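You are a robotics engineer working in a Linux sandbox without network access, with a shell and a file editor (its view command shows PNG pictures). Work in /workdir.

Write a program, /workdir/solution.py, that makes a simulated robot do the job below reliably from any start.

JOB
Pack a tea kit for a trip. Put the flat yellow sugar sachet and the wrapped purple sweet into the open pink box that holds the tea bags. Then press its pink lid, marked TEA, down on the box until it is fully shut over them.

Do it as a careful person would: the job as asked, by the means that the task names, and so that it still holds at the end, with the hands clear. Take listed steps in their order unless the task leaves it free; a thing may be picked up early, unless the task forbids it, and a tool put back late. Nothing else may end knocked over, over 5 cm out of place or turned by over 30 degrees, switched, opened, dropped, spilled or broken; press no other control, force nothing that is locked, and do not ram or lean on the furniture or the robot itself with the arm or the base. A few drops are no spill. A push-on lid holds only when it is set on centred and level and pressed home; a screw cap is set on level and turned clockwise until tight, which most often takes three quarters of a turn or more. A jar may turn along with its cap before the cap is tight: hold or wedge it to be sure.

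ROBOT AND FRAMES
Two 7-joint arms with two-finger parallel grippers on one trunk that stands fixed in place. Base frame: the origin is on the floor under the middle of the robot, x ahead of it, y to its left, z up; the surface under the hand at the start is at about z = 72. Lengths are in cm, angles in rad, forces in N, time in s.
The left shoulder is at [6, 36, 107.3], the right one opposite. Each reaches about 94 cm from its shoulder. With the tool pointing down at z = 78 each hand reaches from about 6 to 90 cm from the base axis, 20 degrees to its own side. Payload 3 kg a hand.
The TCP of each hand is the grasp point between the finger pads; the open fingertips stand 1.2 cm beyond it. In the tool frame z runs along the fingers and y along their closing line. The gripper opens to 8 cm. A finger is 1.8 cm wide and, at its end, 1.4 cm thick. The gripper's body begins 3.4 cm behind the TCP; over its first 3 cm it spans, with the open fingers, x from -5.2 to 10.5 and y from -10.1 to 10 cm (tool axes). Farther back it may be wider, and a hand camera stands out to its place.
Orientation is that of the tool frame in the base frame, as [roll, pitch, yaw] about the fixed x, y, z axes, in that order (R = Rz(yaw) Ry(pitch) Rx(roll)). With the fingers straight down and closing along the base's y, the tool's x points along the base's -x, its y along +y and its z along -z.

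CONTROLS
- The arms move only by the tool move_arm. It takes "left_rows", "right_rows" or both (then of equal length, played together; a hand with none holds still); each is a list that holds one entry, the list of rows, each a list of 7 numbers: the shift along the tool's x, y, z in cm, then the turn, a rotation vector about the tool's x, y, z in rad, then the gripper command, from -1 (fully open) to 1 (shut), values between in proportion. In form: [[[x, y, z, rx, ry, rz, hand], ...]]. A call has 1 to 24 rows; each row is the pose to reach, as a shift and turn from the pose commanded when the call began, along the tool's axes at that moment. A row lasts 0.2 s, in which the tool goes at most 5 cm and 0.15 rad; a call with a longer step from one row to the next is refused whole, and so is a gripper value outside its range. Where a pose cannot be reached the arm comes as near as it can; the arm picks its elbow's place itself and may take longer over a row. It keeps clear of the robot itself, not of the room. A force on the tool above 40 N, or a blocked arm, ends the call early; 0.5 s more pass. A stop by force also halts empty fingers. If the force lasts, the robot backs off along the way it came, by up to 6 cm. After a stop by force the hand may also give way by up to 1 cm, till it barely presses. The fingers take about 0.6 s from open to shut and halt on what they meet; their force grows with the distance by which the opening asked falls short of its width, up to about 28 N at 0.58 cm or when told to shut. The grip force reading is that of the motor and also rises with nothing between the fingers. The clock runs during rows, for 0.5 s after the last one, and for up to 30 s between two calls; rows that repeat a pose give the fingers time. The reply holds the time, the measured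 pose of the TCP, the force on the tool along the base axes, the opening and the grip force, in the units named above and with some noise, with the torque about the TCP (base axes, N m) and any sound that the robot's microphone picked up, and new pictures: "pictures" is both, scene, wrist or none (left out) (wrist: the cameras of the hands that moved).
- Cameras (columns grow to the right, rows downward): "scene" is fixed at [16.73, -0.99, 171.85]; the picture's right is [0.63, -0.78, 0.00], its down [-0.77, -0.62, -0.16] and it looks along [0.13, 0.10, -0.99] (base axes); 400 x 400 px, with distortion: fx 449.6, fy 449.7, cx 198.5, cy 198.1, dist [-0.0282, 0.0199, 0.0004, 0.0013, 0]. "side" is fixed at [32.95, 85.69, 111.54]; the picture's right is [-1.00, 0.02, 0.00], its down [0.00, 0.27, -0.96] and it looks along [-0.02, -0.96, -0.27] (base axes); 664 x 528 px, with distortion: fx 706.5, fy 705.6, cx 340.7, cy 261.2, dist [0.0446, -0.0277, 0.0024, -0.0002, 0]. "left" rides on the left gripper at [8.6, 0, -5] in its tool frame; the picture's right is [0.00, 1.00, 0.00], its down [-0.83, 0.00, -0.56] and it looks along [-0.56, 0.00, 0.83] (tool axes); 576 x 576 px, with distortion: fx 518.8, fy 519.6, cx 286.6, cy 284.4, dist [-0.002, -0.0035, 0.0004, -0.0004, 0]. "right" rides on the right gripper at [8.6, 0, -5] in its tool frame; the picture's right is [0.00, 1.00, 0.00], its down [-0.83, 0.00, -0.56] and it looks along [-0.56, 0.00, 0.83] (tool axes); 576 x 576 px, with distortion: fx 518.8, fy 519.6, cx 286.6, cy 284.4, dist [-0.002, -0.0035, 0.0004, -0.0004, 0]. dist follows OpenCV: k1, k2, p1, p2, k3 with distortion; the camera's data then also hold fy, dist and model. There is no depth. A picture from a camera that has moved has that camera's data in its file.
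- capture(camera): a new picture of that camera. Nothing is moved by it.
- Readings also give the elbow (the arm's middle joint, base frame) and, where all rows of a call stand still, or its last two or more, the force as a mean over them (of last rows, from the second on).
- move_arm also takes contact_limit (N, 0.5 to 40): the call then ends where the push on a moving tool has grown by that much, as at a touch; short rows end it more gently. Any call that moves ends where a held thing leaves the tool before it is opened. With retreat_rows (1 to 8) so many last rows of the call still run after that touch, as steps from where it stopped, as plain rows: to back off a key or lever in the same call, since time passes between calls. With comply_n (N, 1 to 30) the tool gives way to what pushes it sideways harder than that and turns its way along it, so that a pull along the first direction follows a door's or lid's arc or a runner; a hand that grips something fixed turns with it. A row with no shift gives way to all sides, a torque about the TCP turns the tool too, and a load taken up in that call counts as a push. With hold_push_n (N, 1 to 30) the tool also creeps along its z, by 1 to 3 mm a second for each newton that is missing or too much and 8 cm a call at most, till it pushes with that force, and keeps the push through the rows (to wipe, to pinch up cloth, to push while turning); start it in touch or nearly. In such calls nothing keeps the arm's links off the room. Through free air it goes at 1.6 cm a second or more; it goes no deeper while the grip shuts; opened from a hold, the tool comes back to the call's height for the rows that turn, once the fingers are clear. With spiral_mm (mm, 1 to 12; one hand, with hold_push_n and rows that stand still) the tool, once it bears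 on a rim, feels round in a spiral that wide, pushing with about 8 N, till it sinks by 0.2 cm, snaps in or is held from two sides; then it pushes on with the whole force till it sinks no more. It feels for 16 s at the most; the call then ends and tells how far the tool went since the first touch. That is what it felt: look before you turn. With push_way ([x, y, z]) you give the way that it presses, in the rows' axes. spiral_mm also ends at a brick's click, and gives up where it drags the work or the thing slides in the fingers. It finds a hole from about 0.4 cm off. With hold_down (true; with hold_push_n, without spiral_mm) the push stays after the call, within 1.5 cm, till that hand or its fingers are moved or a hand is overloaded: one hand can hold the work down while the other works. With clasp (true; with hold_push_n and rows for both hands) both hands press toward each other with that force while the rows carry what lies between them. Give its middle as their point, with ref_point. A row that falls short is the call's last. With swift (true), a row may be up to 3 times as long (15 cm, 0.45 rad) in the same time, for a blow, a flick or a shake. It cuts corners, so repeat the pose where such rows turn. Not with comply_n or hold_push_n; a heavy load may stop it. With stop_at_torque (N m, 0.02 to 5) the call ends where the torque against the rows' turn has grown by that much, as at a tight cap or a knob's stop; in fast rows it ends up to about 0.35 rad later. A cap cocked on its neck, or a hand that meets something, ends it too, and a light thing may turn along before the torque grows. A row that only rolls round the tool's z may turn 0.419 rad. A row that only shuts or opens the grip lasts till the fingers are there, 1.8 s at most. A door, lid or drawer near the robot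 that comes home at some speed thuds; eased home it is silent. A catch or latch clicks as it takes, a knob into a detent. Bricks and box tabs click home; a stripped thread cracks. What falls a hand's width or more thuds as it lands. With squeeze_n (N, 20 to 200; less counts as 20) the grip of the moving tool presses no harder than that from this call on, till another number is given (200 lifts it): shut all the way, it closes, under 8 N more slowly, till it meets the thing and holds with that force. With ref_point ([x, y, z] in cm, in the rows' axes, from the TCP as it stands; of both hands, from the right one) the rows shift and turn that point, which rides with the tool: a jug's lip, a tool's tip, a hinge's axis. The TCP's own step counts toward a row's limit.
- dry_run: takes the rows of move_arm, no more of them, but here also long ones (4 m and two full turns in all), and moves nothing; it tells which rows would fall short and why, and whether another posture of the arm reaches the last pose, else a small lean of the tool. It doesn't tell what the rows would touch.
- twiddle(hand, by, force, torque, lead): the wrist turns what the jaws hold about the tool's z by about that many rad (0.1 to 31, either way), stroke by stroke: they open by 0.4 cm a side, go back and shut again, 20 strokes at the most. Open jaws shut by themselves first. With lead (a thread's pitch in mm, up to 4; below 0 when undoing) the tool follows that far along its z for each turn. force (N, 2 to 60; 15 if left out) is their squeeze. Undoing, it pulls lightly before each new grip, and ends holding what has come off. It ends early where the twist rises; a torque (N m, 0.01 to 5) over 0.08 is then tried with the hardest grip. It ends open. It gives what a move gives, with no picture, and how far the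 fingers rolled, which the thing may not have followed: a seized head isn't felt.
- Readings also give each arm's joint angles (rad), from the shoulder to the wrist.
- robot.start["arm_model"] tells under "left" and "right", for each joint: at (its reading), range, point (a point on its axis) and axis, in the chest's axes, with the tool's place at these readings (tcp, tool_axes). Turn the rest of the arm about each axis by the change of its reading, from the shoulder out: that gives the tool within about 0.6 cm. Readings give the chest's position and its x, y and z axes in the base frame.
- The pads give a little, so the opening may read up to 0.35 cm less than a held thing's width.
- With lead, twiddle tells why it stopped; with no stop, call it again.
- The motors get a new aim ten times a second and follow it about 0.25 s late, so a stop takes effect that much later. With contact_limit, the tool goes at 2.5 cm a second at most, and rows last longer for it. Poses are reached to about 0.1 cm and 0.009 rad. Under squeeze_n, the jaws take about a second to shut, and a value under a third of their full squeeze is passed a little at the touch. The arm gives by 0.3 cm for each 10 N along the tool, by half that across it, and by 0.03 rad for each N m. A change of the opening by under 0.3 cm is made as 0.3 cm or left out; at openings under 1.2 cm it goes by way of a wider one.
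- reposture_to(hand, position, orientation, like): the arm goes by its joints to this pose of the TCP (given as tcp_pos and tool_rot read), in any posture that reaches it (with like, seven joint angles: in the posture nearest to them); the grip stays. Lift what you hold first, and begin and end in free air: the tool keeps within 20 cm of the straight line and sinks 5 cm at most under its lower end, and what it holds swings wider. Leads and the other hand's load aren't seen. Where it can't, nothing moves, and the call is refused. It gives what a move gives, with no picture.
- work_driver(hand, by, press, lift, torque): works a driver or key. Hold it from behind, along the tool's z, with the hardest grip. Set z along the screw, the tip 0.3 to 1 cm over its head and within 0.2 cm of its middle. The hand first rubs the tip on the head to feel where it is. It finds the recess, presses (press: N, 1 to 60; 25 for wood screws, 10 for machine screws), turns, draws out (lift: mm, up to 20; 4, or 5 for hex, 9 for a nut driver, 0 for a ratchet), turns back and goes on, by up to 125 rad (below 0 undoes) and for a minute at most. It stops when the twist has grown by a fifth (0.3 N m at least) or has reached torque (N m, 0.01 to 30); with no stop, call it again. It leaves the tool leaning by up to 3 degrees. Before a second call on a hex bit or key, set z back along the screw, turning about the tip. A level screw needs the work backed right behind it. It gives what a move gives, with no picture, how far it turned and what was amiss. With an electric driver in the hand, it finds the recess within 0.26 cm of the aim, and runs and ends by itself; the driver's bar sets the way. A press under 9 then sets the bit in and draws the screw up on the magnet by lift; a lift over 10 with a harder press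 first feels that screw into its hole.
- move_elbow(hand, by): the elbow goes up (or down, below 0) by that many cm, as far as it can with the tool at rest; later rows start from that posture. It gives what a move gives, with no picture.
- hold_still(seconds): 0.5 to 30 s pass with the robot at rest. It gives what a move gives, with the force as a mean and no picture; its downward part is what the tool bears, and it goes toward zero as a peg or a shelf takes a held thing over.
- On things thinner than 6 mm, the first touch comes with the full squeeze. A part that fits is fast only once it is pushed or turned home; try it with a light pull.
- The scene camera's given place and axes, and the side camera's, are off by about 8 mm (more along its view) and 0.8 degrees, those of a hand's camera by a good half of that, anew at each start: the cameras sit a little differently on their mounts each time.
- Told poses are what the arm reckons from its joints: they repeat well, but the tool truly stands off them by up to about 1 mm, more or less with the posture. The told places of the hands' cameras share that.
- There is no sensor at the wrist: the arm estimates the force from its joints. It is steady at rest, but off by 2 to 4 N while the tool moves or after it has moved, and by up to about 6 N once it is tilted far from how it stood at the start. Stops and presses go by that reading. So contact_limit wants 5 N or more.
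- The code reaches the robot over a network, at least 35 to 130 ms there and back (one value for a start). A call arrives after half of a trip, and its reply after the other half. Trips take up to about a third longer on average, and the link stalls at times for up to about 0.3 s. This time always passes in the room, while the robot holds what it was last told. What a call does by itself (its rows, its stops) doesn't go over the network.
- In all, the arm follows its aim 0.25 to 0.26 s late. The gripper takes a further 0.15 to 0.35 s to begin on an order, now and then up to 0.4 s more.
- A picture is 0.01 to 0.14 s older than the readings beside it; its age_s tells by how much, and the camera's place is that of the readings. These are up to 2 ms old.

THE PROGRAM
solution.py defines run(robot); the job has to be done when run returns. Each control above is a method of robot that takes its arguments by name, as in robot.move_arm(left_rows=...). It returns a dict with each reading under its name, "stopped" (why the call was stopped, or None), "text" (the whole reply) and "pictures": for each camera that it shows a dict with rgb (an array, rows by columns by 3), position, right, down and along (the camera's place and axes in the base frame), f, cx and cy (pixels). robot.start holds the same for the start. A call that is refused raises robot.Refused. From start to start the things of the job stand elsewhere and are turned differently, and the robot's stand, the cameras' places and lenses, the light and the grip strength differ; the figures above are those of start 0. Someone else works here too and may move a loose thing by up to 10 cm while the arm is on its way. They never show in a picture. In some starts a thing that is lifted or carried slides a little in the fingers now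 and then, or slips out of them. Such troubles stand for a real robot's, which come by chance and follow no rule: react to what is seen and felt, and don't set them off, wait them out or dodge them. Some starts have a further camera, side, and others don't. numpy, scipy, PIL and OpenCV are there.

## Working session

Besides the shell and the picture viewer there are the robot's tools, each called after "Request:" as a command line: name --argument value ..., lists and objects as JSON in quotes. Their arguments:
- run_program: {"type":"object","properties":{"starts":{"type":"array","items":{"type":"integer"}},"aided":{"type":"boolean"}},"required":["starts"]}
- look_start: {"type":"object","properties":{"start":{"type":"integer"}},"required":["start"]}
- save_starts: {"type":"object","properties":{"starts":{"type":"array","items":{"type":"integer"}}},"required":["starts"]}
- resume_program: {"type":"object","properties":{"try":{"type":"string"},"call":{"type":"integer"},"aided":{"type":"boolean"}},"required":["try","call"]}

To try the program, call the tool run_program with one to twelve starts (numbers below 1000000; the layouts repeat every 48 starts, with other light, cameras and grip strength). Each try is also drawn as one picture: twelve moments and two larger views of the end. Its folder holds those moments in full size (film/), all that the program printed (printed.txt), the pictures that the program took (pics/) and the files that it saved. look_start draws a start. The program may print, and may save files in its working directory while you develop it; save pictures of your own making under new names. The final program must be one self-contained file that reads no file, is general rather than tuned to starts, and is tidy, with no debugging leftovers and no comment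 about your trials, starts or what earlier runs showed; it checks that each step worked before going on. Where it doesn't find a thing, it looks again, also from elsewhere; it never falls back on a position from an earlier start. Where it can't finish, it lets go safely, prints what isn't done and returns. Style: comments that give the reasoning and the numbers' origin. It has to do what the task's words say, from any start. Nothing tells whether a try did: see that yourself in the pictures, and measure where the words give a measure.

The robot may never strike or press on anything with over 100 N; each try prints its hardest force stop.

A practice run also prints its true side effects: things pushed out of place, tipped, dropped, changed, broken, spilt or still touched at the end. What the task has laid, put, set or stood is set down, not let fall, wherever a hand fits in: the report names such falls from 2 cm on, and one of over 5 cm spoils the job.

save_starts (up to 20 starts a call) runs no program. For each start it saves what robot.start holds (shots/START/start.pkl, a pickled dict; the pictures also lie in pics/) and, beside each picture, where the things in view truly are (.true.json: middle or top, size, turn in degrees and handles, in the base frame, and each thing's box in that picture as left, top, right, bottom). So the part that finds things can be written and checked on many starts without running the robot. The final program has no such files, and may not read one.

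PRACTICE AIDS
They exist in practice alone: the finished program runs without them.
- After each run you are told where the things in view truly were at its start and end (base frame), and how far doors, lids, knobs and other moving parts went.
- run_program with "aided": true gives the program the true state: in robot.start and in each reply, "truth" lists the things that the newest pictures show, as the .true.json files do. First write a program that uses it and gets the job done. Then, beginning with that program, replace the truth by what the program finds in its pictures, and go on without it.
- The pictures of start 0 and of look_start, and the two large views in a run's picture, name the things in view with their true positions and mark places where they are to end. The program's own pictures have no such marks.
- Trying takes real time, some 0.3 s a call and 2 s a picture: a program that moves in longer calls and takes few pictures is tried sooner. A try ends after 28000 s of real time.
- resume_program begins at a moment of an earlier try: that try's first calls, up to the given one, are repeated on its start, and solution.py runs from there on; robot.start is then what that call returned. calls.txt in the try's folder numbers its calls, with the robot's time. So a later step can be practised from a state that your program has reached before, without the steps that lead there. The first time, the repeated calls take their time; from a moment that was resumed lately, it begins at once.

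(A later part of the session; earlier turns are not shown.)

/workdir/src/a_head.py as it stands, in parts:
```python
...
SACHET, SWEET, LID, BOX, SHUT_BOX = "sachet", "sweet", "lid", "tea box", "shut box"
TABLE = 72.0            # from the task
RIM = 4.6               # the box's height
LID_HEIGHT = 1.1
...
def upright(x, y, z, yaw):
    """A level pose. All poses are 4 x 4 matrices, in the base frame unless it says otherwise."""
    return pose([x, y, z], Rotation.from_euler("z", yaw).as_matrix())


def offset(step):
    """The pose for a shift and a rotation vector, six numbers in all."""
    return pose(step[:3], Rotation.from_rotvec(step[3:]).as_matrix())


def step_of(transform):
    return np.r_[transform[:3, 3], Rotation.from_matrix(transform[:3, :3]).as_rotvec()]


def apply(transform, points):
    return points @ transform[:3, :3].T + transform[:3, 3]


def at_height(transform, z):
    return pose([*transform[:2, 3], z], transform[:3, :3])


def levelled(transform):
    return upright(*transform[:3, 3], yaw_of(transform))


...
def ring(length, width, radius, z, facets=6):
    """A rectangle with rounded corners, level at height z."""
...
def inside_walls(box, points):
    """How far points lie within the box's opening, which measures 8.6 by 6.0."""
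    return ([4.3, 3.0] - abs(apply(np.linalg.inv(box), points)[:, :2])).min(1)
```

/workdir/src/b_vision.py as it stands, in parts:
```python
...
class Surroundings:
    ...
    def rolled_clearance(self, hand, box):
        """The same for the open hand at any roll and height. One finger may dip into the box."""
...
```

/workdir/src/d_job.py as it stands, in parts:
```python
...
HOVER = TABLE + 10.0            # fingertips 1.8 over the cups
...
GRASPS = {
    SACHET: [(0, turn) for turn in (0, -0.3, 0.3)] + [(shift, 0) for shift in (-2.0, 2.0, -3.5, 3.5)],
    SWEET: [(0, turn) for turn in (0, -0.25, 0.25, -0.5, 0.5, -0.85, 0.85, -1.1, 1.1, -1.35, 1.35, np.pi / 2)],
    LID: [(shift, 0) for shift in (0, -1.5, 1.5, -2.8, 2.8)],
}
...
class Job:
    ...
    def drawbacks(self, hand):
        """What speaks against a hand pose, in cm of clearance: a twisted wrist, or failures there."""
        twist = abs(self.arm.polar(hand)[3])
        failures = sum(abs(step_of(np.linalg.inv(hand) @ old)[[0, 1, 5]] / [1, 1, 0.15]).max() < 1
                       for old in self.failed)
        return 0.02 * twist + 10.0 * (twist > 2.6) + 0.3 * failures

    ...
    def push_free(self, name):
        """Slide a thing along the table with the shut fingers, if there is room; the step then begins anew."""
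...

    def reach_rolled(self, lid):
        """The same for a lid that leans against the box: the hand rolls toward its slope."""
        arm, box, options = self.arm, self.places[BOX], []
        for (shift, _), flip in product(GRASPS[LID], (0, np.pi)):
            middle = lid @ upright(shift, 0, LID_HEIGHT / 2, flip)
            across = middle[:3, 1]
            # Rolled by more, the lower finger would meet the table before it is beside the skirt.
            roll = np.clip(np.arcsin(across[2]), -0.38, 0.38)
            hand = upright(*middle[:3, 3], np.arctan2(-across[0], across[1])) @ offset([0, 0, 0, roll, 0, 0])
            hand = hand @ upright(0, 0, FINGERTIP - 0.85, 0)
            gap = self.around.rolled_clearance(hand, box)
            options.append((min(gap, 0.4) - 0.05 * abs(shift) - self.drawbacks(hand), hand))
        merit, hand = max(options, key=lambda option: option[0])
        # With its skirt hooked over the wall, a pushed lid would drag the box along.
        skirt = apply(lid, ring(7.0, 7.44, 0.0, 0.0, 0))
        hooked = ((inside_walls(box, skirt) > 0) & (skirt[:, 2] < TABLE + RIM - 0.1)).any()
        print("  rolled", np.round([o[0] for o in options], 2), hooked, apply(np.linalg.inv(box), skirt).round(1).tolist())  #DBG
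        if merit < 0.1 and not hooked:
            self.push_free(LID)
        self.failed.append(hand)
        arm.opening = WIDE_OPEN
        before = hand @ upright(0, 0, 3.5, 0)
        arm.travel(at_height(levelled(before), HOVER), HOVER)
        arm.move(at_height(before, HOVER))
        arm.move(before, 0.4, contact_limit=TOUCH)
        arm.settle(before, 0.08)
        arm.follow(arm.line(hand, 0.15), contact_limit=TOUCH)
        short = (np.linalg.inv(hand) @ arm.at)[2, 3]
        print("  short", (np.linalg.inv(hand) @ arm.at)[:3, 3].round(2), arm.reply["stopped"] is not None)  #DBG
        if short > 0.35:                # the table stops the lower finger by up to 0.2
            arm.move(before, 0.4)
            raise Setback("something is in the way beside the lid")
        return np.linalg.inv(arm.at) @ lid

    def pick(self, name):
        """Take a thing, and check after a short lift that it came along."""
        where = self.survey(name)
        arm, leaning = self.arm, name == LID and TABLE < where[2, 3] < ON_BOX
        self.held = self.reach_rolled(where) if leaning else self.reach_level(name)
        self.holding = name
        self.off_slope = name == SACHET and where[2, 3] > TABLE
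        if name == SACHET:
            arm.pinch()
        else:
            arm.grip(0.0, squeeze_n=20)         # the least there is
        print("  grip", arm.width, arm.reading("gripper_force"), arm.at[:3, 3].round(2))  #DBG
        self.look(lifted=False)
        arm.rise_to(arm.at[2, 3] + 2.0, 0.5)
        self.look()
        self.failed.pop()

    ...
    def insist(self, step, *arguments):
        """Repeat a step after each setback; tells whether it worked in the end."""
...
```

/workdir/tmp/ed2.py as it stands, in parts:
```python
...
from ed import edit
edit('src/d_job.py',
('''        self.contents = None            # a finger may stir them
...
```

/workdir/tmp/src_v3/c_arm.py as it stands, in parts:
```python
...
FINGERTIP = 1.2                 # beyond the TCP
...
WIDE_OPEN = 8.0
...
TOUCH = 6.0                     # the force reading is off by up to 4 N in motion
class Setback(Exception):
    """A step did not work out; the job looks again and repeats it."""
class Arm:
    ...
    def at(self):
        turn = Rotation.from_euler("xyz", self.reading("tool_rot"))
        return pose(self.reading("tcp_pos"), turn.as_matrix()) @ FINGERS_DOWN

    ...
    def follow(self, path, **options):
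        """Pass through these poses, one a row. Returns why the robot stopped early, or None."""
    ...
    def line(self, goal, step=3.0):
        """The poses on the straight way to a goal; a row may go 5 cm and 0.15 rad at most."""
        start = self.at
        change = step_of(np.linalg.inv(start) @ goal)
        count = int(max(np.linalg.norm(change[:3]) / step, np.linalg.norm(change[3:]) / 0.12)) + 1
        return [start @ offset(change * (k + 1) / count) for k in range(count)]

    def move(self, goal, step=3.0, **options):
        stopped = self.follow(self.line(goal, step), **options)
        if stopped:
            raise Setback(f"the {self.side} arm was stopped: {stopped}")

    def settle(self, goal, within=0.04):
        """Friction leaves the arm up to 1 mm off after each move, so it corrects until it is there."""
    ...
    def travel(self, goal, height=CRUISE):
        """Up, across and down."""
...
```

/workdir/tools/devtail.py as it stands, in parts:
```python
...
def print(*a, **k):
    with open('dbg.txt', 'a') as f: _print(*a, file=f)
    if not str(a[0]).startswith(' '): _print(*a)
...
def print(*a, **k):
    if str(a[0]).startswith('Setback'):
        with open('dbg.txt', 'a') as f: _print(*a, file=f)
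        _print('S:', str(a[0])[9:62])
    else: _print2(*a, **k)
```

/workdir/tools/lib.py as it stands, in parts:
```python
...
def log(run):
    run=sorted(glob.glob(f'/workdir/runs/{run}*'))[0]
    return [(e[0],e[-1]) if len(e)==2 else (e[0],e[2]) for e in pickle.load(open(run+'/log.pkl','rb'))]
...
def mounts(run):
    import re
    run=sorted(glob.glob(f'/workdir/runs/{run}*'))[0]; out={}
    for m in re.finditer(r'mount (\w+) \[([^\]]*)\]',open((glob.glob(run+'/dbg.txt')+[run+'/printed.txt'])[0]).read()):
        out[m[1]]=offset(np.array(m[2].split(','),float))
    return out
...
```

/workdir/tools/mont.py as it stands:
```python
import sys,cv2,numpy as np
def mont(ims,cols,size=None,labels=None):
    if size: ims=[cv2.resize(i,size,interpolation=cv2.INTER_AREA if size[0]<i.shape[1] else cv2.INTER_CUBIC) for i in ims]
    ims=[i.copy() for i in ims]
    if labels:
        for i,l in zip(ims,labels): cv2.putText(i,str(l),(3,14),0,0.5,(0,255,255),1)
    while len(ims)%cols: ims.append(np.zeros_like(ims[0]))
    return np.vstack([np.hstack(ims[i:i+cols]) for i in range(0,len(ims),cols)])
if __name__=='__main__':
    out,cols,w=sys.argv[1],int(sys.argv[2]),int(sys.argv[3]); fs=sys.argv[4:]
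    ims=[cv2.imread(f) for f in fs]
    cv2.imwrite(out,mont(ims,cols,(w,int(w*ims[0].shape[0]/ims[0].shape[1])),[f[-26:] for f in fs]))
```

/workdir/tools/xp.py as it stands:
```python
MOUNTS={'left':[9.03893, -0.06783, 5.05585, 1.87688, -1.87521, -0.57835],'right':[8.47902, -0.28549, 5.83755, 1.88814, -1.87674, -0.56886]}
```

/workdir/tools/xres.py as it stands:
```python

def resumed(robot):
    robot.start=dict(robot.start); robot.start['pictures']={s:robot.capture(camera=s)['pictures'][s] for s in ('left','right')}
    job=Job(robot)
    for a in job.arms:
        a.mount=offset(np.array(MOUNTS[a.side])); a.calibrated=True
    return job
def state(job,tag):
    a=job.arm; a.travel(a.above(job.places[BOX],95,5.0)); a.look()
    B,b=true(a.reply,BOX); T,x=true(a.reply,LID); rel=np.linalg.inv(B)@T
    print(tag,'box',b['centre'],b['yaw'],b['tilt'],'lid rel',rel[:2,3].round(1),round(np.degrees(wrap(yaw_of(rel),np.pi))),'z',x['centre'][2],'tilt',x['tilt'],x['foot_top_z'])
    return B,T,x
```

Request:
run_program --starts '[1,2,4,13]' --aided true

```text
start 1: the program ran to its end; ended at 1131 s after 593 calls; force stops 0; side effects: none; picture: runs/055_start1/film.png
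truly, at the start (base frame, cm): yellow sugar sachet middle [35.0, -10.0, 72.3]; pink tea box top [33.6, 14.6, 72.3], turned -49.0 degrees; wrapped sweet middle [26.5, -18.7, 72.5], turned 171.0 degrees; pink tea box middle [33.6, 14.6, 74.3], turned -49.0 degrees; pink sugar box lid middle [56.5, -5.0, 76.5], turned 28.0 degrees; gold-banded cup middle [49.2, 27.8, 75.5], turned 165.0 degrees; pink sugar box middle [56.5, -5.0, 74.3], turned 28.0 degrees; lid middle [65.0, -31.0, 93.0], turned -90.0 degrees; gold-banded cup middle [51.6, 17.6, 75.5], turned 175.0 degrees; pink tea box lid middle [34.0, 29.0, 72.5], turned -90.0 degrees; sponge middle [52.0, -28.0, 73.6]; tea bag middle [33.6, 14.6, 74.4]; water bottle middle [65.0, -31.0, 82.6], turned -90.0 degrees; tea bag middle [33.6, 14.6, 73.6]; small paper scrap middle [65.4, 42.7, 72.1], its own corners [[64.9, 43.8, 72.1], [64.9, 41.6, 72.1], [65.9, 41.6, 72.1], [65.9, 43.8, 72.0]], 100% lying open; tea bag middle [33.6, 14.6, 72.8]
truly, at the end (base frame, cm): yellow sugar sachet middle [32.6, 12.4, 75.1]; pink tea box top [32.7, 12.5, 72.3], turned -57.0 degrees; wrapped sweet middle [32.5, 10.7, 75.4], turned 180.0 degrees; pink tea box middle [32.7, 12.5, 74.3], turned -57.0 degrees; teaspoon middle [55.0, -46.0, 72.7], turned 3.0 degrees; teaspoon middle [54.0, -41.0, 72.7], turned -1.0 degrees; lid middle [65.0, -31.0, 93.0], turned -90.0 degrees; gold-banded cup middle [49.3, 28.0, 75.5], turned 165.0 degrees; water bottle middle [65.0, -31.0, 82.6], turned -90.0 degrees; sponge middle [52.0, -28.0, 73.6]
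truly, parts that move: kettle base contact slides from 0 (shut) to 4 (open) mm: -0 at the start, -0 to -0 on the way, -0 at the end; socket switch turns from 0 (shut) to 14 (open) degrees: 0 at the start, 0 to 0 on the way, 0 at the end
0 held after 21 box [33.5 14.6] 131
DROP 0 tilt 40 [72.0, 77.6] rel [-2.7 -5.6] -2 call 153
S: the right arm was stopped: stopped in row 9 (right ha
S: the right arm was stopped: stopped in row 9 (right ha
S: the right arm was stopped: stopped in row 10 (right h
S: the lid had to be pushed free first.
S: the lid had to be pushed free first.
S: the lid had to be pushed free first.
S: the lid had to be pushed free first.
S: the lid has to be laid down and taken anew.
S: the lid has to be laid down and taken anew.
1 held after 180 box [34.6 12.6] 126
DROP 1 tilt 40 [72.0, 77.6] rel [-3.1 -5.7] -18 call 345
S: the lid had to be pushed free first.
S: the lid has to be laid down and taken anew.
2 held after 88 box [33.8 12. ] 117
DROP 2 tilt 40 [72.0, 77.6] rel [-1.  -5.6] 4 call 445
S: something is in the way beside the lid.
S: the lid had to be pushed free first.
S: the lid is nowhere to be seen.
S: the lid is nowhere to be seen.
FAILED

start 2: the program ran to its end; ended at 1112 s after 585 calls; force stops 0; side effects: none; picture: runs/055_start2/film.png
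truly, at the start (base frame, cm): yellow sugar sachet middle [40.0, -10.0, 72.3]; pink tea box top [41.4, 9.0, 72.3], turned -66.0 degrees; wrapped sweet middle [35.4, -21.9, 72.5], turned -34.0 degrees; pink tea box middle [41.4, 9.0, 74.3], turned -66.0 degrees; lid middle [70.0, -31.0, 93.0], turned -90.0 degrees; water bottle middle [70.0, -31.0, 82.6], turned -90.0 degrees; sponge middle [57.0, -28.0, 73.6]; pink sugar box lid middle [61.5, -5.0, 76.5], turned 28.0 degrees; gold-banded cup middle [54.2, 27.8, 75.5], turned 165.0 degrees; teaspoon middle [59.0, -41.0, 72.7], turned -1.0 degrees; pink sugar box middle [61.5, -5.0, 74.3], turned 28.0 degrees; gold-banded cup middle [56.6, 17.6, 75.5], turned 175.0 degrees; black kettle base cord middle [82.4, -29.6, 72.9]; teaspoon middle [60.0, -46.0, 72.7], turned 3.0 degrees; pink tea box lid middle [39.0, 29.0, 72.5], turned -90.0 degrees; kettle base contact middle [81.5, -8.0, 74.6], slid to -0.0 (shut 0.0, open 0.4)
truly, at the end (base frame, cm): yellow sugar sachet middle [40.4, 7.6, 75.0]; pink tea box top [40.4, 7.7, 72.3], turned -80.0 degrees; wrapped sweet middle [39.6, 5.8, 75.4], turned -14.0 degrees; pink tea box middle [40.4, 7.7, 74.3], turned -80.0 degrees; teaspoon middle [60.0, -46.0, 72.7], turned 3.0 degrees; teaspoon middle [59.0, -41.0, 72.7], turned -1.0 degrees; gold-banded cup middle [54.2, 27.8, 75.5], turned 165.0 degrees
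truly, parts that move: kettle base contact slides from 0 (shut) to 4 (open) mm: -0 at the start, -0 to -0 on the way, -0 at the end; socket switch turns from 0 (shut) to 14 (open) degrees: 0 at the start, 0 to 0 on the way, 0 at the end
0 held after 20 box [41.3  9. ] 115
DROP 0 tilt 40 [72.0, 77.6] rel [-6.6 -4.1] -44 call 133
S: the lid had to be pushed free first.
S: the lid has to be laid down and taken anew.
1 held after 68 box [41.1  8.5] 110
DROP 1 tilt 40 [72.0, 77.6] rel [-6.5 -5.9] 3 call 213
S: the lid has to be laid down and taken anew.
2 held after 47 box [41.2  8.5] 110
DROP 2 tilt 40 [72.0, 77.6] rel [-6.4 -5.6] 0 call 272
S: the lid has to be laid down and taken anew.
S: the lid had to be pushed free first.
S: the lid has to be laid down and taken anew.
3 held after 92 box [40.4  7.7] 101
DROP 3 tilt 40 [72.0, 77.6] rel [ 2.7 -5.5] 5 call 376
S: the lid has to be laid down and taken anew.
S: the lid had to be pushed free first.
S: the lid had to be pushed free first.
S: the lid had to be pushed free first.
S: the lid had to be pushed free first.
S: the lid had to be pushed free first.
S: the lid had to be pushed free first.
S: the lid has to be laid down and taken anew.
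S: the lid has to be laid down and taken anew.
4 held after 196 box [40.5  7.7] 101
DROP 4 tilt 150 [72.0, 78.0] rel [ 8.4 -0.7] -2 call 584

start 4: the program ran to its end; ended at 1004 s after 476 calls; force stops 0; side effects: none; picture: runs/055_start4/film.png
truly, at the start (base frame, cm): yellow sugar sachet middle [45.0, -15.0, 72.3]; pink tea box top [49.5, 3.5, 72.3], turned 8.0 degrees; wrapped sweet middle [34.0, 0.6, 72.5], turned -119.0 degrees; pink tea box middle [49.5, 3.5, 74.3], turned 8.0 degrees; pink sugar box lid middle [66.5, -10.0, 76.5], turned 28.0 degrees; sponge middle [62.0, -33.0, 73.6]; gold-banded cup middle [59.2, 22.8, 75.5], turned 165.0 degrees; pink sugar box middle [66.5, -10.0, 74.3], turned 28.0 degrees; water bottle middle [75.0, -36.0, 82.6], turned -90.0 degrees; gold-banded cup middle [61.6, 12.6, 75.5], turned 175.0 degrees; pink tea box lid middle [44.0, 24.0, 72.5], turned -90.0 degrees; tea bag middle [49.5, 3.5, 74.4]; tea bag middle [49.5, 3.5, 73.6]; tea bag middle [49.5, 3.5, 72.8]; kettle base contact middle [86.5, -13.0, 74.6], slid to -0.0 (shut 0.0, open 0.4); small paper scrap middle [75.4, 37.7, 72.1], its own corners [[74.9, 38.8, 72.1], [74.9, 36.6, 72.1], [75.9, 36.6, 72.1], [75.9, 38.8, 72.0]], 100% lying open
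truly, at the end (base frame, cm): yellow sugar sachet middle [50.1, 4.6, 75.1]; pink tea box top [50.2, 4.6, 72.3], turned 0.0 degrees; wrapped sweet middle [48.1, 5.8, 75.2], turned -110.0 degrees; pink tea box middle [50.2, 4.6, 74.3], turned 0.0 degrees; teaspoon middle [65.0, -51.0, 72.7], turned 3.0 degrees; teaspoon middle [64.0, -46.0, 72.7], turned -1.0 degrees; sponge middle [62.0, -33.0, 73.6]
truly, parts that move: kettle base contact slides from 0 (shut) to 4 (open) mm: -0 at the start, -0 to -0 on the way, -0 at the end
0 held after 19 box [49.4  3.5] 7
DROP 0 tilt 28 [72.0, 77.7] rel [ 8.5 -1. ] 0 call 137
S: the lid had to be pushed free first.
S: the lid has to be laid down and taken anew.
1 held after 66 box [49.   5.2] 11
DROP 1 tilt 36 [72.0, 77.2] rel [0.4 5.7] 1 call 215
S: the lid has to be laid down and taken anew.
2 held after 45 box [48.8  5.2] 11
DROP 2 tilt 40 [72.0, 77.6] rel [5.1 5.9] -2 call 272
S: the lid is not in the fingers.
S: the lid is not in the fingers.
S: something is in the way beside the lid.
S: something is in the way beside the lid.
S: the lid has to be laid down and taken anew.
S: the lid had to be pushed free first.
S: the lid had to be pushed free first.
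S: the lid had to be pushed free first.
S: the lid had to be pushed free first.
S: the left arm was stopped: stopped in row 3 (left hand
S: the left arm was stopped: stopped in row 3 (left hand
S: the left arm was stopped: stopped in row 3 (left hand
FAILED

start 13: the program ran to its end; ended at 1168 s after 640 calls; force stops 0; side effects: tea box was pushed out of place; picture: runs/055_start13/film.png
truly, at the start (base frame, cm): yellow sugar sachet middle [55.0, -15.0, 72.3]; pink tea box top [60.5, -3.4, 72.3], turned -10.0 degrees; wrapped sweet middle [54.2, -27.3, 72.5], turned 98.0 degrees; pink tea box middle [60.5, -3.4, 74.3], turned -10.0 degrees; pink tea box lid middle [54.0, 24.0, 72.5], turned -90.0 degrees; sponge middle [72.0, -33.0, 73.6]; tea bag middle [60.5, -3.4, 74.4]; gold-banded cup middle [69.2, 22.8, 75.5], turned 165.0 degrees; gold-banded cup middle [71.6, 12.6, 75.5], turned 175.0 degrees; tea bag middle [60.5, -3.4, 73.6]; water bottle middle [85.0, -36.0, 82.6], turned -90.0 degrees; teaspoon middle [74.0, -46.0, 72.7], turned -1.0 degrees; teaspoon middle [75.0, -51.0, 72.7], turned 3.0 degrees; pink sugar box lid middle [76.5, -10.0, 76.5], turned 28.0 degrees; pink sugar box middle [76.5, -10.0, 74.3], turned 28.0 degrees
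truly, at the end (base frame, cm): yellow sugar sachet middle [49.4, 3.9, 75.2]; pink tea box top [49.3, 3.9, 72.3], turned 39.0 degrees; wrapped sweet middle [51.6, 4.7, 75.0], turned 72.0 degrees; pink tea box middle [49.3, 3.9, 74.3], turned 39.0 degrees
truly, parts that move: kettle base contact slides from 0 (shut) to 4 (open) mm: -0 at the start, -0 to -0 on the way, -0 at the end
0 held after 21 box [60.6 -3.4] 170
DROP 0 tilt 40 [72.0, 77.6] rel [-1.2  5.6] 4 call 159
S: the lid has to be laid down and taken anew.
1 held after 45 box [60.5 -3.4] 170
DROP 1 tilt 40 [72.0, 77.6] rel [-2.8  5.4] 4 call 217
S: the lid has to be laid down and taken anew.
2 held after 45 box [60.4 -3.4] 170
DROP 2 tilt 40 [72.0, 77.6] rel [-2.9 -5.5] -4 call 274
S: the lid has to be laid down and taken anew.
3 held after 45 box [60.6 -3.4] 171
DROP 3 tilt 28 [71.6, 78.4] rel [-6.6 -5.1] 0 call 331
S: the lid had to be pushed free first.
S: the lid had to be pushed free first.
S: the lid had to be pushed free first.
S: the lid had to be pushed free first.
S: the lid has to be laid down and taken anew.
S: the lid has to be laid down and taken anew.
4 held after 146 box [60.5 -2.1] -177
DROP 4 tilt 40 [72.0, 77.6] rel [  5.3 -14.3] 6 call 492
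S: the lid is nowhere to be seen.
S: the lid is nowhere to be seen.
shut False
```

```bash
cd /workdir; for s in 1 4; do echo "=== $s"; sed -n '/^DROP 0/,$p' runs/055_start$s/dbg.txt | grep -E "DROP|Setback|rolled|short|push|grip|aside|slope|survey|beside|FAILED" | cut -c1-190 | sed 's/ True .*/ True/; s/ False \[.*//' ; done
```

```text
=== 1
DROP 0 tilt 40 [72.0, 77.6] rel [-2.7 -5.6] -2 call 153
  survey lid (array([39.74, 16.48, 74.2 ]), -50.7) 0
   slope [0.93 0.22 0.93 0.93 0.93] [40. 17. 40. 40. 40.]
  box beside [-0.   -0.1   0.02  0.    0.   -0.01] 0.76
  rolled [  0.39  -9.65   0.32  -9.73  -0.97 -11.02   0.25  -9.79  -1.46 -11.5 ]
Setback: the right arm was stopped: stopped in row 9 (right hand): the force on the tool changed by as much as was asked; the commanded pose now lies on the row's line, as far along as the t
  survey lid (array([39.72, 16.49, 74.2 ]), -50.8) 0
   slope [0.89 0.27 0.89 0.89 0.89] [40.  9. 40. 40. 40.]
  box beside [ 0.02  0.05  0.02 -0.   -0.   -0.  ] 0.74
  rolled [  0.09  -9.65   0.22  -9.82  -0.85 -10.89   0.15  -9.89  -1.37 -11.41]
Setback: the right arm was stopped: stopped in row 9 (right hand): the force on the tool changed by as much as was asked; the commanded pose now lies on the row's line, as far along as the t
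  survey lid (array([39.72, 16.49, 74.2 ]), -50.7) 0
   slope [0.93 0.27 0.93 0.93 0.93] [40. 10. 40. 40. 40.]
  box beside [ 0.01 -0.    0.02 -0.   -0.   -0.  ] 0.73
  rolled [  0.09  -9.65   0.02  -9.73  -0.85 -10.89   0.25  -9.79  -1.46 -11.51]
Setback: the right arm was stopped: stopped in row 10 (right hand): the force on the tool changed by as much as was asked; the commanded pose now lies on the row's line, as far along as the 
  survey lid (array([39.72, 16.48, 74.2 ]), -50.7) 0
   slope [0.91 0.26 0.91 0.91 0.91] [40. 11. 40. 40. 40.]
  box beside [ 0.   -0.01  0.02 -0.   -0.   -0.  ] 0.74
  rolled [  0.09  -9.65   0.02  -9.73  -0.85 -10.9   -0.05  -9.79  -1.37 -11.41]
  push 45 (-1.79, array([34.6, 21.8]), array([39.6, 15.5]))
Setback: the lid had to be pushed free first.
  survey lid (array([44.21, 10.93, 74.2 ]), -43.6) 0
   slope [0.95 0.23 0.95 0.95 0.95] [40. 11. 40. 40. 40.]
  box beside [-2.14  0.48  0.01 -0.   -0.   -0.09] 0.78
  rolled [-3.12 -3.16 -2.78 -2.81 -3.07 -3.11 -1.72 -1.75 -3.14 -3.17]
  push 7 (-5.35, array([39.6,  6.1]), array([42.4,  9.1]))
Setback: the lid had to be pushed free first.
  survey lid (array([45.69, 12.55, 72.  ]), -43.8) 4
  box beside [-0.09 -0.03  0.   -0.   -0.    0.01] 1.0
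  push 10 (-10.96, array([40.4, 17.6]), array([43.4, 14.8]))
Setback: the lid had to be pushed free first.
  survey lid (array([47.92, 10.47, 72.  ]), -43.7) 4
  push 4 (-18.11, array([42.1, 15. ]), array([45.1, 12.2]))
Setback: the lid had to be pushed free first.
  survey lid (array([50.26,  8.41, 72.  ]), -43.6) 3
  grip 7.35 18.8 [52.23  6.58 73.39]
Setback: the lid has to be laid down and taken anew.
  survey lid (array([50.14,  8.42, 72.  ]), -43.6) 3
  grip 7.37 18.7 [52.1   6.55 73.45]
Setback: the lid has to be laid down and taken anew.
  aside [41.3 -2. ] 2.23
  survey lid (array([52.91,  5.56, 72.  ]), -43.4) 4
  grip 7.37 19.1 [52.85  5.59 73.36]
DROP 1 tilt 40 [72.0, 77.6] rel [-3.1 -5.7] -18 call 345
  survey lid (array([41.38, 13.64, 74.2 ]), -71.9) 0
   slope [0.91 0.21 0.91 0.91 0.91] [40. 19. 40. 40. 40.]
  box beside [ 0.02  0.12  0.01 -0.   -0.   -0.01] 0.76
  rolled [ -1.97 -12.02  -2.08 -12.14  -2.07 -12.13  -2.11 -12.17  -2.14 -12.2 ]
  push 28 (0.81, array([38.5, 20.4]), array([41.6, 10.8]))
Setback: the lid had to be pushed free first.
  survey lid (array([43.58,  4.46, 74.  ]), 105.8) 0
   slope [0.94 0.94 0.16 0.94 0.94] [35. 35. 49. 35. 35.]
  box beside [-0.1   0.95 -0.    0.   -0.   -0.15] 0.55
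  rolled [  0.4   -9.66   0.32  -9.73   0.32  -9.73   0.26  -9.8   -0.76 -10.82]
  short [ 0.02 -0.12  0.15] True
  grip 7.37 18.1 [43.54  4.51 75.09]
Setback: the lid has to be laid down and taken anew.
  aside [42.2 -0.5] 0.87
  survey lid (array([42.37, -0.41, 72.  ]), 105.2) 4
  grip 7.37 18.5 [42.44 -0.41 73.4 ]
DROP 2 tilt 40 [72.0, 77.6] rel [-1.  -5.6] 4 call 445
  survey lid (array([39.51, 13.74, 74.2 ]), 121.3) 0
   slope [0.89 0.89 0.23 0.88 0.89] [40. 40. 16. 40. 40.]
  box beside [-0.81 -0.09 -0.   -0.    0.   -0.  ] 0.26
  rolled [ -1.22 -11.27  -1.27 -11.32  -0.9  -10.95  -1.35 -11.39   0.18  -9.87]
  short [ 0.03 -0.08  1.15] True
Setback: something is in the way beside the lid.
  survey lid (array([39.5 , 13.72, 74.2 ]), 121.4) 0
   slope [0.92 0.92 0.18 0.92 0.91] [40. 40. 21. 40. 40.]
  box beside [-2.02  0.01  0.    0.    0.   -0.  ] 0.7
  rolled [ -1.04 -11.09  -1.15 -11.2   -0.72 -10.77  -1.22 -11.26  -0.61 -10.35]
  push 33 (4.17, array([42.7,  7.1]), array([36.4, 17.5]))
Setback: the lid had to be pushed free first.
Setback: the lid is nowhere to be seen.
Setback: the lid is nowhere to be seen.
FAILED
=== 4
DROP 0 tilt 28 [72.0, 77.7] rel [ 8.5 -1. ] 0 call 137
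  survey lid (array([58.16,  3.61, 74.4 ]), 5.7) 0
   slope [0.9  0.9  0.9  0.9  0.89] [28. 28. 28. 28. 28.]
  box beside [-0.    0.02  0.01 -0.    0.   -0.  ] 0.81
  rolled [-0.8  -0.79 -0.71 -0.7  -1.94 -1.93  0.07  0.07 -2.8  -2.79]
  push 13 (-6.81, array([57.7, -2.5]), array([57.2,  1.6]))
Setback: the lid had to be pushed free first.
  survey lid (array([57.34,  6.71, 74.2 ]), 6.6) 0
   slope [0.84 0.84 0.84 0.84 0.84] [25. 25. 25. 25. 25.]
  box beside [-0.26  1.68  0.01  0.   -0.    0.07] 0.77
  rolled [-0.8  -0.79 -0.31 -0.3  -1.11 -1.1  -0.36  0.23 -1.98 -1.98]
  short [ 0.08  0.04 -0.01] False
  grip 7.37 18.8 [54.57  6.36 76.32]
Setback: the lid has to be laid down and taken anew.
  aside [ 44.9 -10.2] 1.29
  survey lid (array([ 44.75, -10.56,  72.  ]), 15.0) 4
  grip 7.35 19.3 [ 44.8  -10.56  73.38]
DROP 1 tilt 36 [72.0, 77.2] rel [0.4 5.7] 1 call 215
  survey lid (array([48.15, 11.22, 74.2 ]), 11.1) 0
   slope [0.9  0.34 0.91 0.9  0.9 ] [36.  3. 36. 36. 36.]
  box beside [-0.04  0.02  0.01  0.   -0.    0.  ] 0.71
  rolled [-0.46  0.37  0.29  0.29 -1.13  0.3   0.23  0.23 -1.91 -0.13] True
  short [-0.04 -0.04  0.12] True
  grip 7.33 18.5 [48.21 11.15 75.17]
Setback: the lid has to be laid down and taken anew.
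  aside [45.1 16.2] 1.25
  survey lid (array([45.03, 16.23, 72.  ]), -169.4) 4
  box beside [-0.09  0.05  0.01  0.   -0.    0.  ] 1.0
  grip 7.35 18.6 [45.16 16.14 73.41]
DROP 2 tilt 40 [72.0, 77.6] rel [5.1 5.9] -2 call 272
  survey lid (array([52.55, 12.41, 74.2 ]), -172.0) 0
   slope [0.88 0.88 0.28 0.88 0.88] [40. 40. 10. 40. 40.]
  box beside [ 0.09  0.03  0.01  0.   -0.   -0.  ] 0.85
  rolled [-0.28 -2.6  -0.63 -2.83 -0.07 -2.09 -1.48 -2.85  0.1  -1.28]
  short [ 0.04 -0.03  0.04] False
  grip 5.76 18.8 [49.93 11.71 75.97]
Setback: the lid is not in the fingers.
  survey lid (array([52.76, 12.58, 74.4 ]), -173.6) 0
   slope [0.91 0.91 0.3  0.91 0.91] [40. 40.  6. 40. 40.]
  box beside [ 0.17  0.74  0.02  0.   -0.    0.05] 0.83
  rolled [-0.23 -2.82 -0.66 -3.01 -0.15 -2.33 -1.53 -2.99 -0.07 -1.31]
  push 0
  short [ 0.   -0.02  0.04] False
  grip 5.7 17.5 [50.17 11.97 75.97]
Setback: the lid is not in the fingers.
  survey lid (array([52.98, 12.87, 74.2 ]), -175.0) 0
   slope [0.91 0.91 0.18 0.91 0.91] [40. 40. 19. 40. 40.]
  box beside [ 0.01  0.22  0.    0.   -0.    0.02] 0.84
  rolled [-0.24 -2.95 -0.76 -2.98 -0.21 -2.41 -1.79 -3.13 -0.37 -1.6 ]
  push 0
  short [-0.06  0.14  0.96] True
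Setback: something is in the way beside the lid.
  survey lid (array([52.9 , 12.82, 74.4 ]), -175.4) 0
   slope [0.87 0.87 0.31 0.87 0.86] [40. 40.  6. 40. 40.]
  box beside [-0.03 -0.07  0.01  0.   -0.    0.  ] 0.83
  rolled [-0.23 -2.97 -0.73 -3.14 -0.48 -2.37 -1.69 -3.15 -0.37 -1.44]
  push 0
  short [-0.01  0.12  0.93] True
Setback: something is in the way beside the lid.
  survey lid (array([52.89, 12.76, 74.2 ]), -175.7) 0
   slope [0.9  0.89 0.33 0.89 0.89] [40. 40.  5. 40. 40.]
  box beside [-0.03 -0.1   0.01  0.   -0.    0.01] 0.84
  rolled [-0.55 -3.12 -0.71 -3.23 -0.44 -2.31 -1.66 -3.28 -0.37 -1.44]
  push 0
  short [-0.04 -0.04  0.02] False
  grip 7.24 19.6 [50.15 12.38 75.24]
Setback: the lid has to be laid down and taken anew.
  aside [49.8 -8.7] 2.09
  survey lid (array([54.81, 11.74, 74.2 ]), 151.5) 0
   slope [0.88 0.88 0.19 0.88 0.88] [40. 40. 33. 40. 40.]
  box beside [-0.02  0.01  0.01  0.   -0.    0.  ] 0.89
  rolled [-1.85 -1.88 -1.95 -1.98 -1.91 -1.95 -2.28 -2.31 -1.85 -1.88]
  push 3 (-5.85, array([47.7, 14. ]), array([51.3, 12. ]))
Setback: the lid had to be pushed free first.
  survey lid (array([57.69,  9.92, 74.2 ]), 155.5) 0
   slope [0.81 0.8  0.21 0.81 0.81] [40. 40. 11. 40. 40.]
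  box beside [ 0.46 -0.72  0.01  0.   -0.   -0.14] 0.9
  rolled [-1.81 -1.84 -2.64 -2.67 -1.64 -1.67 -2.78 -2.81 -1.71 -1.74]
  push 8 (-8.49, array([50.7, 12.3]), array([54.5, 10.6]))
Setback: the lid had to be pushed free first.
  survey lid (array([60.54,  7.57, 72.  ]), 144.2) 3
  box beside [ 0.61 -0.83  0.   -0.   -0.   -0.15] 0.95
  push 8 (-12.09, array([54.2, 11.3]), array([57.5,  8.9]))
Setback: the lid had to be pushed free first.
  survey lid (array([63.14,  5.67, 72.  ]), 144.3) 3
  push 3 (-9.87, array([69.1,  1.4]), array([65.8,  3.8]))
Setback: the lid had to be pushed free first.
  survey lid (array([61.09,  7.17, 72.  ]), 143.9) 3
  box beside [ 0.01 -0.05  0.    0.   -0.    0.  ] 1.0
  push 0
Setback: the left arm was stopped: stopped in row 3 (left hand): the force on the tool changed by as much as was asked; the commanded pose now lies on the row's line, as far along as the too
  survey lid (array([61.08,  7.16, 72.  ]), 144.0) 3
  box beside [-0.   -0.03  0.01  0.   -0.    0.  ] 1.0
  push 0
Setback: the left arm was stopped: stopped in row 3 (left hand): the force on the tool changed by as much as was asked; the commanded pose now lies on the row's line, as far along as the too
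  survey lid (array([61.07,  7.19, 72.  ]), 143.9) 3
  box beside [-0.01  0.05  0.01  0.   -0.   -0.  ] 1.0
  push 0
Setback: the left arm was stopped: stopped in row 3 (left hand): the force on the tool changed by as much as was asked; the commanded pose now lies on the row's line, as far along as the too
FAILED
```

```bash
cd /workdir; for s in 13; do echo "=== $s"; sed -n '/^DROP 3/,$p' runs/055_start$s/dbg.txt | grep -E "DROP|Setback|rolled|short|push|grip|aside|survey|beside|FAILED|carry|held lid|slip" | cut -c1-150 | sed 's/ True .*/ True/; s/ False \[.*//' ; done; cat tools/calls.py
```

```text
=== 13
DROP 3 tilt 28 [71.6, 78.4] rel [-6.6 -5.1] 0 call 331
  survey lid (array([68.05,  0.88, 74.4 ]), 169.3) 0
  box beside [ 0.45 -0.1   0.   -0.   -0.    0.02] 0.89
  rolled [-1.19 -1.2  -2.11 -2.12 -1.01 -1.02 -2.2  -2.21 -0.44 -0.45]
  push 20 (4.4, array([66.8, -5.4]), array([67.4, -1.3]))
Setback: the lid had to be pushed free first.
  survey lid (array([68.47,  4.14, 74.4 ]), 171.9) 0
  box beside [-0.24 -1.07  0.   -0.    0.    0.18] 0.94
  rolled [-1.82 -1.83 -3.03 -3.05 -1.16 -1.17 -3.4  -3.41 -0.83 -0.84]
  push 12 (-53.9, array([60.9,  4.6]), array([65. ,  4.1]))
Setback: the lid had to be pushed free first.
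  survey lid (array([69.76,  4.69, 72.  ]), 171.1) 4
  box beside [-0.   -0.05  0.    0.    0.   -0.  ] 1.0
  push 9 (-58.07, array([62.5,  5.8]), array([66.6,  5.2]))
Setback: the lid had to be pushed free first.
  survey lid (array([72.83,  4.2 , 72.  ]), 171.3) 4
  push 8 (-67.81, array([65.6,  5.3]), array([69.6,  4.7]))
Setback: the lid had to be pushed free first.
  survey lid (array([75.91,  3.69, 72.  ]), 171.6) 4
  grip 7.36 17.9 [78.63  3.26 73.5 ]
   held lid [ 2.832 -0.022 -1.442 -0.003 -0.005  0.   ] 0.23 0.89 7.36
   held lid [ 2.835 -0.029 -1.441  0.001 -0.008 -0.   ] 0.92 0.9 7.36
Setback: the lid has to be laid down and taken anew.
   held lid [ 2.835 -0.03  -1.441  0.001 -0.008 -0.   ] 0.92 0.91 7.36
  carry 6.0
   held lid [ 2.808 -0.019 -1.554  0.001  0.029  0.001] 0.5 0.82 7.36
  survey lid (array([75.85,  3.62, 72.  ]), 172.0) 4
  grip 7.36 18.4 [78.56  3.26 73.57]
   held lid [ 2.792 -0.048 -1.513  0.004 -0.001 -0.01 ] 0.29 0.93 7.36
   held lid [ 2.793 -0.05  -1.512  0.005 -0.002 -0.01 ] 0.93 0.93 7.36
Setback: the lid has to be laid down and taken anew.
   held lid [ 2.793 -0.05  -1.512  0.005 -0.002 -0.01 ] 0.93 0.93 7.36
  aside [56.6  9.2] 0.74
  carry 4.9
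   held lid [ 2.72  -0.024 -1.774  0.006  0.08  -0.002] 0.28 0.79 7.36
  survey lid (array([56.76,  9.28, 72.  ]), 172.2) 4
  grip 7.36 18.5 [56.8   9.35 73.4 ]
   held lid [ 0.009 -0.004 -1.356  0.001 -0.002  0.004] 0.47 0.98 7.36
   held lid [ 0.009 -0.004 -1.355  0.001 -0.001  0.004] 0.97 0.98 7.36
  carry 10.0
   held lid [-0.228 -0.014 -1.272 -0.003  0.169 -0.007] 0.02 0.04 7.33
  aside [54.4 10.9] 2.45
  carry 10.4
   held lid [-0.537  0.084 -1.161  0.002  0.154 -0.01 ] 0.01 0.03 7.33
DROP 4 tilt 40 [72.0, 77.6] rel [  5.3 -14.3] 6 call 492
Setback: the lid is nowhere to be seen.
Setback: the lid is nowhere to be seen.
from lib import *
run=sorted(glob.glob(f'/workdir/runs/{sys.argv[1]}*'))[0]; a=int(sys.argv[2]) if len(sys.argv)>2 else 1; b=int(sys.argv[3]) if len(sys.argv)>3 else 9999
for i,(t,k,r) in enumerate(pickle.load(open(run+'/log.pkl','rb'))):
    if not a<=i<=b or 'time' not in r: continue
    h='left' if 'left_rows' in k else 'right'
    extra=[l for l in r['text'].split('\n') if l.startswith('heard')]
    print(i,'/'.join(t.split('/')[-4:]),h[0],r['time'],r[h+'_tcp_pos'],r[h+'_ft_force'],r[h+'_grip_width'],r[h+'_gripper_force'],(r['stopped'] or '')[:150],*extra)
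    if len(sys.argv)>4:
        for x in r.get('truth',[]):
            if 'centre' in x and x['name'] in('yellow sugar sachet','wrapped sweet','pink tea box','pink tea box lid'): print('       ',x['name'],x['centre'],x.get('yaw'),x.get('tilt'),x.get('foot_top_z'),x.get('top_z',''))
```

```bash
cd /workdir/tools; python3 calls.py 055_start1 161 168 | cut -c1-200; python3 calls.py 055_start4 280 294 | cut -c1-200; python3 - <<'EOF'
from lib import *
for run,ii in (('055_start1',range(160,168)),('055_start4',range(279,294))):
    L=log(run)
    for i in ii:
        r=L[i][1]; h='right' if run[-1]=='1' else 'left'
        print(i,np.degrees(r[h+'_tool_rot']).round(0),r[h+'_joint angles'])
EOF
```

```text
161 pick/reach_rolled/travel/follow r 290.6 [40.57, 17.14, 82.02] [-1.8, 1.4, 1.4] 8.01 0.1 
162 pick/reach_rolled/move/follow r 291.9 [40.57, 17.18, 81.98] [-0.7, 0.1, -0.5] 8.01 0.1 
163 pick/reach_rolled/move/follow r 294.6 [40.66, 17.25, 78.58] [-1.4, -1.1, 0.8] 8.01 0.1 stopped in row 9 (right hand): the force on the tool changed by as much as was asked; the commanded pose now 
164 recover/rise_to/move/follow r 296.0 [40.6, 17.21, 82.05] [-1.7, 0.7, -2.3] 8.01 0.1 
165 fly/rise_to/move/follow r 297.5 [40.59, 17.16, 94.91] [-0.3, -0.3, -1.1] 8.01 0.1 
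166 survey/views_round/find/fly r 299.1 [42.32, 12.13, 94.99] [-1.6, 1.5, -0.7] 8.01 0.0 
167 look/look/move/follow r 299.9 [42.32, 12.15, 94.97] [-1.5, 1.5, -0.6] 8.01 0.0 
168 pick/survey/views_round/fly r 302.9 [42.2, 18.25, 95.01] [-1.0, -0.1, 0.1] 8.01 0.1 
280 pick/survey/views_round/fly r 528.5 [40.68, -59.71, 102.0] [-0.4, 1.9, 0.1] 8.0 0.1 
281 views_round/look/move/follow l 529.3 [55.1, 12.88, 94.97] [0.0, 0.9, 0.7] 0.65 0.1 
282 pick/reach_rolled/travel/follow l 536.8 [50.27, 12.99, 83.41] [0.7, 0.3, 1.9] 7.94 0.0 
283 pick/reach_rolled/travel/follow l 538.0 [49.54, 13.09, 82.11] [-1.8, 1.2, 0.9] 7.94 0.0 
284 pick/reach_rolled/move/follow l 539.6 [49.63, 13.06, 81.93] [-0.9, 0.8, -0.8] 7.94 0.0 
285 pick/reach_rolled/move/follow l 542.1 [49.54, 12.99, 78.48] [0.5, 0.0, -0.3] 7.94 0.1 
286 fetch/pick/reach_rolled/follow l 547.5 [49.74, 11.8, 75.28] [-2.1, 0.3, 1.1] 7.94 0.0 
287 fetch/pick/grip/follow l 553.2 [49.93, 11.71, 75.97] [-1.0, -0.9, 18.8] 5.76 18.8 
288 look/look/move/follow l 554.0 [49.94, 11.72, 75.96] [-0.9, -0.8, 18.6] 5.76 19.1 
289 look/let_go/grip/follow l 556.1 [49.97, 11.77, 76.19] [-0.3, -0.4, 0.8] 6.5 0.1 
290 let_go/rise_to/move/follow l 557.3 [49.79, 11.85, 78.1] [-0.6, -0.1, -0.8] 6.5 0.1 
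291 recover/rise_to/move/follow l 558.8 [49.76, 11.81, 82.0] [0.2, -0.4, 1.0] 6.5 0.1 
292 fly/rise_to/move/follow l 560.4 [49.78, 11.85, 94.93] [-2.0, 0.6, -2.0] 6.5 0.1 
293 survey/views_round/find/fly r 562.1 [40.65, -59.71, 101.99] [-0.1, 0.6, 0.8] 8.0 0.1 
294 look/look/move/follow l 563.0 [47.91, 10.9, 94.99] [-0.4, 1.3, 1.2] 6.5 0.2 
160 [-180.    0.  150.] [1.033, 0.356, 0.007, 1.911, -0.003, 0.876, 1.566]
161 [-180.    0.  -51.] [0.585, 0.668, 0.429, 1.869, -0.414, 0.693, -0.998]
162 [158.  -0. -51.] [0.595, 0.864, 0.475, 1.489, -0.257, 1.241, -1.133]
163 [159.  -0. -51.] [0.609, 0.922, 0.456, 1.482, -0.279, 1.183, -1.126]
164 [158.  -0. -51.] [0.595, 0.859, 0.475, 1.497, -0.262, 1.23, -1.127]
165 [159.  -0. -51.] [0.56, 0.674, 0.532, 1.463, -0.194, 1.442, -1.138]
166 [-180.    0.  -51.] [0.89, 0.304, 0.035, 1.995, -0.01, 0.843, -1.325]
167 [180.   0. -51.] [0.89, 0.304, 0.035, 1.993, -0.012, 0.846, -1.323]
279 [-180.    0.   99.] [0.365, 0.035, 0.059, 2.368, -0.003, 0.737, -0.981]
280 [180.   0.   9.] [0.396, 0.145, 0.044, 2.222, -0.005, 0.775, -2.539]
281 [180.   0.   9.] [0.396, 0.145, 0.044, 2.222, -0.005, 0.775, -2.538]
282 [180.   0. 169.] [0.756, 0.305, -0.255, 2.398, 0.164, 0.456, 0.169]
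283 [-180.    0. -171.] [0.808, 0.332, -0.291, 2.417, 0.234, 0.412, 0.466]
284 [-158.    0. -172.] [0.363, 0.319, 0.148, 2.44, 1.052, 0.295, -0.363]
285 [-158.   -1. -171.] [0.332, 0.426, 0.188, 2.393, 1.141, 0.25, -0.457]
286 [-158.    0. -171.] [0.304, 0.539, 0.25, 2.32, 1.246, 0.18, -0.569]
287 [-159.    0. -172.] [0.321, 0.52, 0.23, 2.328, 1.206, 0.19, -0.527]
288 [-159.    0. -172.] [0.321, 0.52, 0.23, 2.328, 1.206, 0.19, -0.527]
289 [-159.    0. -172.] [0.325, 0.511, 0.227, 2.334, 1.196, 0.192, -0.517]
290 [-158.    0. -172.] [0.34, 0.45, 0.202, 2.368, 1.141, 0.23, -0.45]
291 [-158.    0. -172.] [0.38, 0.33, 0.15, 2.423, 1.021, 0.291, -0.312]
292 [-158.    0. -172.] [0.417, -0.014, 0.052, 2.491, 0.634, 0.532, 0.082]
293 [-180.    0. -172.] [0.443, 0.002, 0.098, 2.412, 0.002, 0.726, 0.684]
```

```bash
cd /workdir; cat > tmp/ed3.py <<'EOF'
import sys,re
p='src/d_job.py'; s=open(p).read()
a=s.index('    def reach_rolled'); b=s.index('    def pick(self')
s=s[:a]+'''    def reach_rolled(self, lid):
        """The same for a lid that leans against the box: the hand rolls toward its slope."""
        arm, box, options = self.arm, self.places[BOX], []
        for (shift, _), flip in product(GRASPS[LID], (0, np.pi)):
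            middle = lid @ upright(shift, 0, LID_HEIGHT / 2, flip)
            across = middle[:3, 1]
            # Rolled by over 0.35, the lower finger would meet the table before it is beside the skirt.
            # What remains of the slope makes that finger go deeper, and nearer to the lid.
            slope = np.arcsin(across[2])
            roll = np.clip(slope, -0.35, 0.35)
            hand = (upright(*middle[:3, 3], np.arctan2(-across[0], across[1])) @ offset([0, 0, 0, roll, 0, 0])
                    @ upright(0, 0.3 * (slope - roll), FINGERTIP - 0.85 - 1.3 * abs(slope - roll), 0))
            before = hand @ upright(0, 0, 3.0, 0)
            gap = min(self.around.rolled_clearance(where, box) for where in (before, hand))
            options.append((min(gap, 0.4) - 0.05 * abs(shift) - self.drawbacks(hand), before, hand, middle))
        merit, before, hand, middle = max(options, key=lambda option: option[0])
        # With its skirt hooked over the wall, a pushed lid would drag the box along.
        skirt = apply(lid, ring(7.0, 7.44, 0.0, 0.0, 0))
        hooked = ((inside_walls(box, skirt) > 0) & (skirt[:, 2] < TABLE + RIM - 0.1)).any()
        print("  rolled", np.round([o[0] for o in options], 2), hooked)  #DBG
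        if merit < 0.0 and not hooked:
            self.push_free(LID)
        self.failed.append(hand)
        arm.opening = WIDE_OPEN
        arm.travel(at_height(levelled(before), HOVER), HOVER)
        arm.move(at_height(before, HOVER))
        arm.move(before, 0.4, contact_limit=TOUCH)
        arm.settle(before, 0.08)
        arm.follow(arm.line(hand, 0.15), contact_limit=TOUCH)
        edges = apply(np.linalg.inv(arm.at) @ middle, ring(0.0, 7.44, 0.0, LID_HEIGHT / 2, 0))
        print("  short", (np.linalg.inv(hand) @ arm.at)[:3, 3].round(2), arm.reply["stopped"] is not None, (edges[:, 2].min() + FINGERTIP).round(2))  #DBG
        if edges[:, 2].min() < 0.2 - FINGERTIP:         # with less of a hold, a finger rides up over the edge
            arm.move(before, 0.4)
            raise Setback("something is in the way beside the lid")
        return np.linalg.inv(arm.at) @ lid

'''+s[b:]
open(p,'w').write(s)
EOF
python3 tmp/ed3.py
cat > tools/x15.py <<'EOF'

def run(robot):
    r0=robot.start
    key=min(STATES,key=lambda k:abs(STATES[k]['t']-r0['time']))
    S=STATES[key]; MOUNTS.update(S['mounts'])
    job=resumed(robot); job.arm=min(job.arms,key=lambda a:a.at[2,3])
    for a in job.arms: a.calibrated=a.side in S['mounts']
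    job.places[BOX]=upright(*S['box'][:2],72,np.radians(S['box'][2])); job.places[LID]=upright(*S['lid'],72,0)
    job.first_seen=S['first']; job.contents={SACHET,SWEET}
    print(key,job.insist(job.shut)); job.insist(job.use,None)
EOF
cat > tools/mkstates.py <<'EOF'
from lib import *
import re
S={}; base={s:step_of(m).tolist() for s,m in mounts('054').items()}
for run in sorted(glob.glob('/workdir/runs/'+sys.argv[1]+'*')):
    name=run.split('/')[-1]; L=pickle.load(open(run+'/log.pkl','rb')); M={m[1]:eval('['+m[2]+']') for m in re.finditer(r'mount (\w+) \[([^\]]*)\]',open(run+'/dbg.txt').read())}
    def tr(r,n): return [q for q in r['truth'] if q['name']==n and 'centre' in q][0]
    first={k:tr(L[0][2],n)['centre'][:2] for k,n in ((BOX,'pink tea box'),(SACHET,'yellow sugar sachet'),(SWEET,'wrapped sweet'),(LID,'pink tea box lid'))}
    for m in re.finditer(r'DROP (\d).*call (\d+)',open(run+'/printed.txt').read()):
        i=int(m[2])-1; r=L[i][2]
        try: b=tr(r,'pink tea box'); l=tr(r,'pink tea box lid')
        except IndexError: continue
        S[f'{name}:{i}']=dict(t=r['time'],mounts=M,box=b['centre'][:2]+[b['yaw']],lid=l['centre'][:2],first=first)
open('/workdir/tools/xs.py','w').write('STATES='+repr(S)+'\n'); print({k:v['t'] for k,v in S.items()})
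EOF
cd tools; python3 mkstates.py 055; cd ..; sed -n 268,274p runs/055_start4/calls.txt; tools/build.sh tools/xp.py tools/xs.py tools/xhead.py tools/xres.py tools/x15.py
```

```text
{'055_start1:152': 267.6, '055_start1:344': 672.2, '055_start1:444': 864.1, '055_start13:158': 268.0, '055_start13:216': 372.9, '055_start13:273': 472.3, '055_start13:330': 578.5, '055_start13:491': 921.9, '055_start2:132': 224.6, '055_start2:212': 373.9, '055_start2:271': 478.5, '055_start2:375': 677.8, '055_start2:583': 1107.5, '055_start4:136': 246.1, '055_start4:214': 407.2, '055_start4:271': 511.8}
268 507.9 s move_arm
269 508.9 s move_arm
270 510.9 s move_arm
271 511.8 s move_arm
272 513.0 s reposture_to
273 513.9 s move_arm
274 515.6 s reposture_to
1410 solution.py
```

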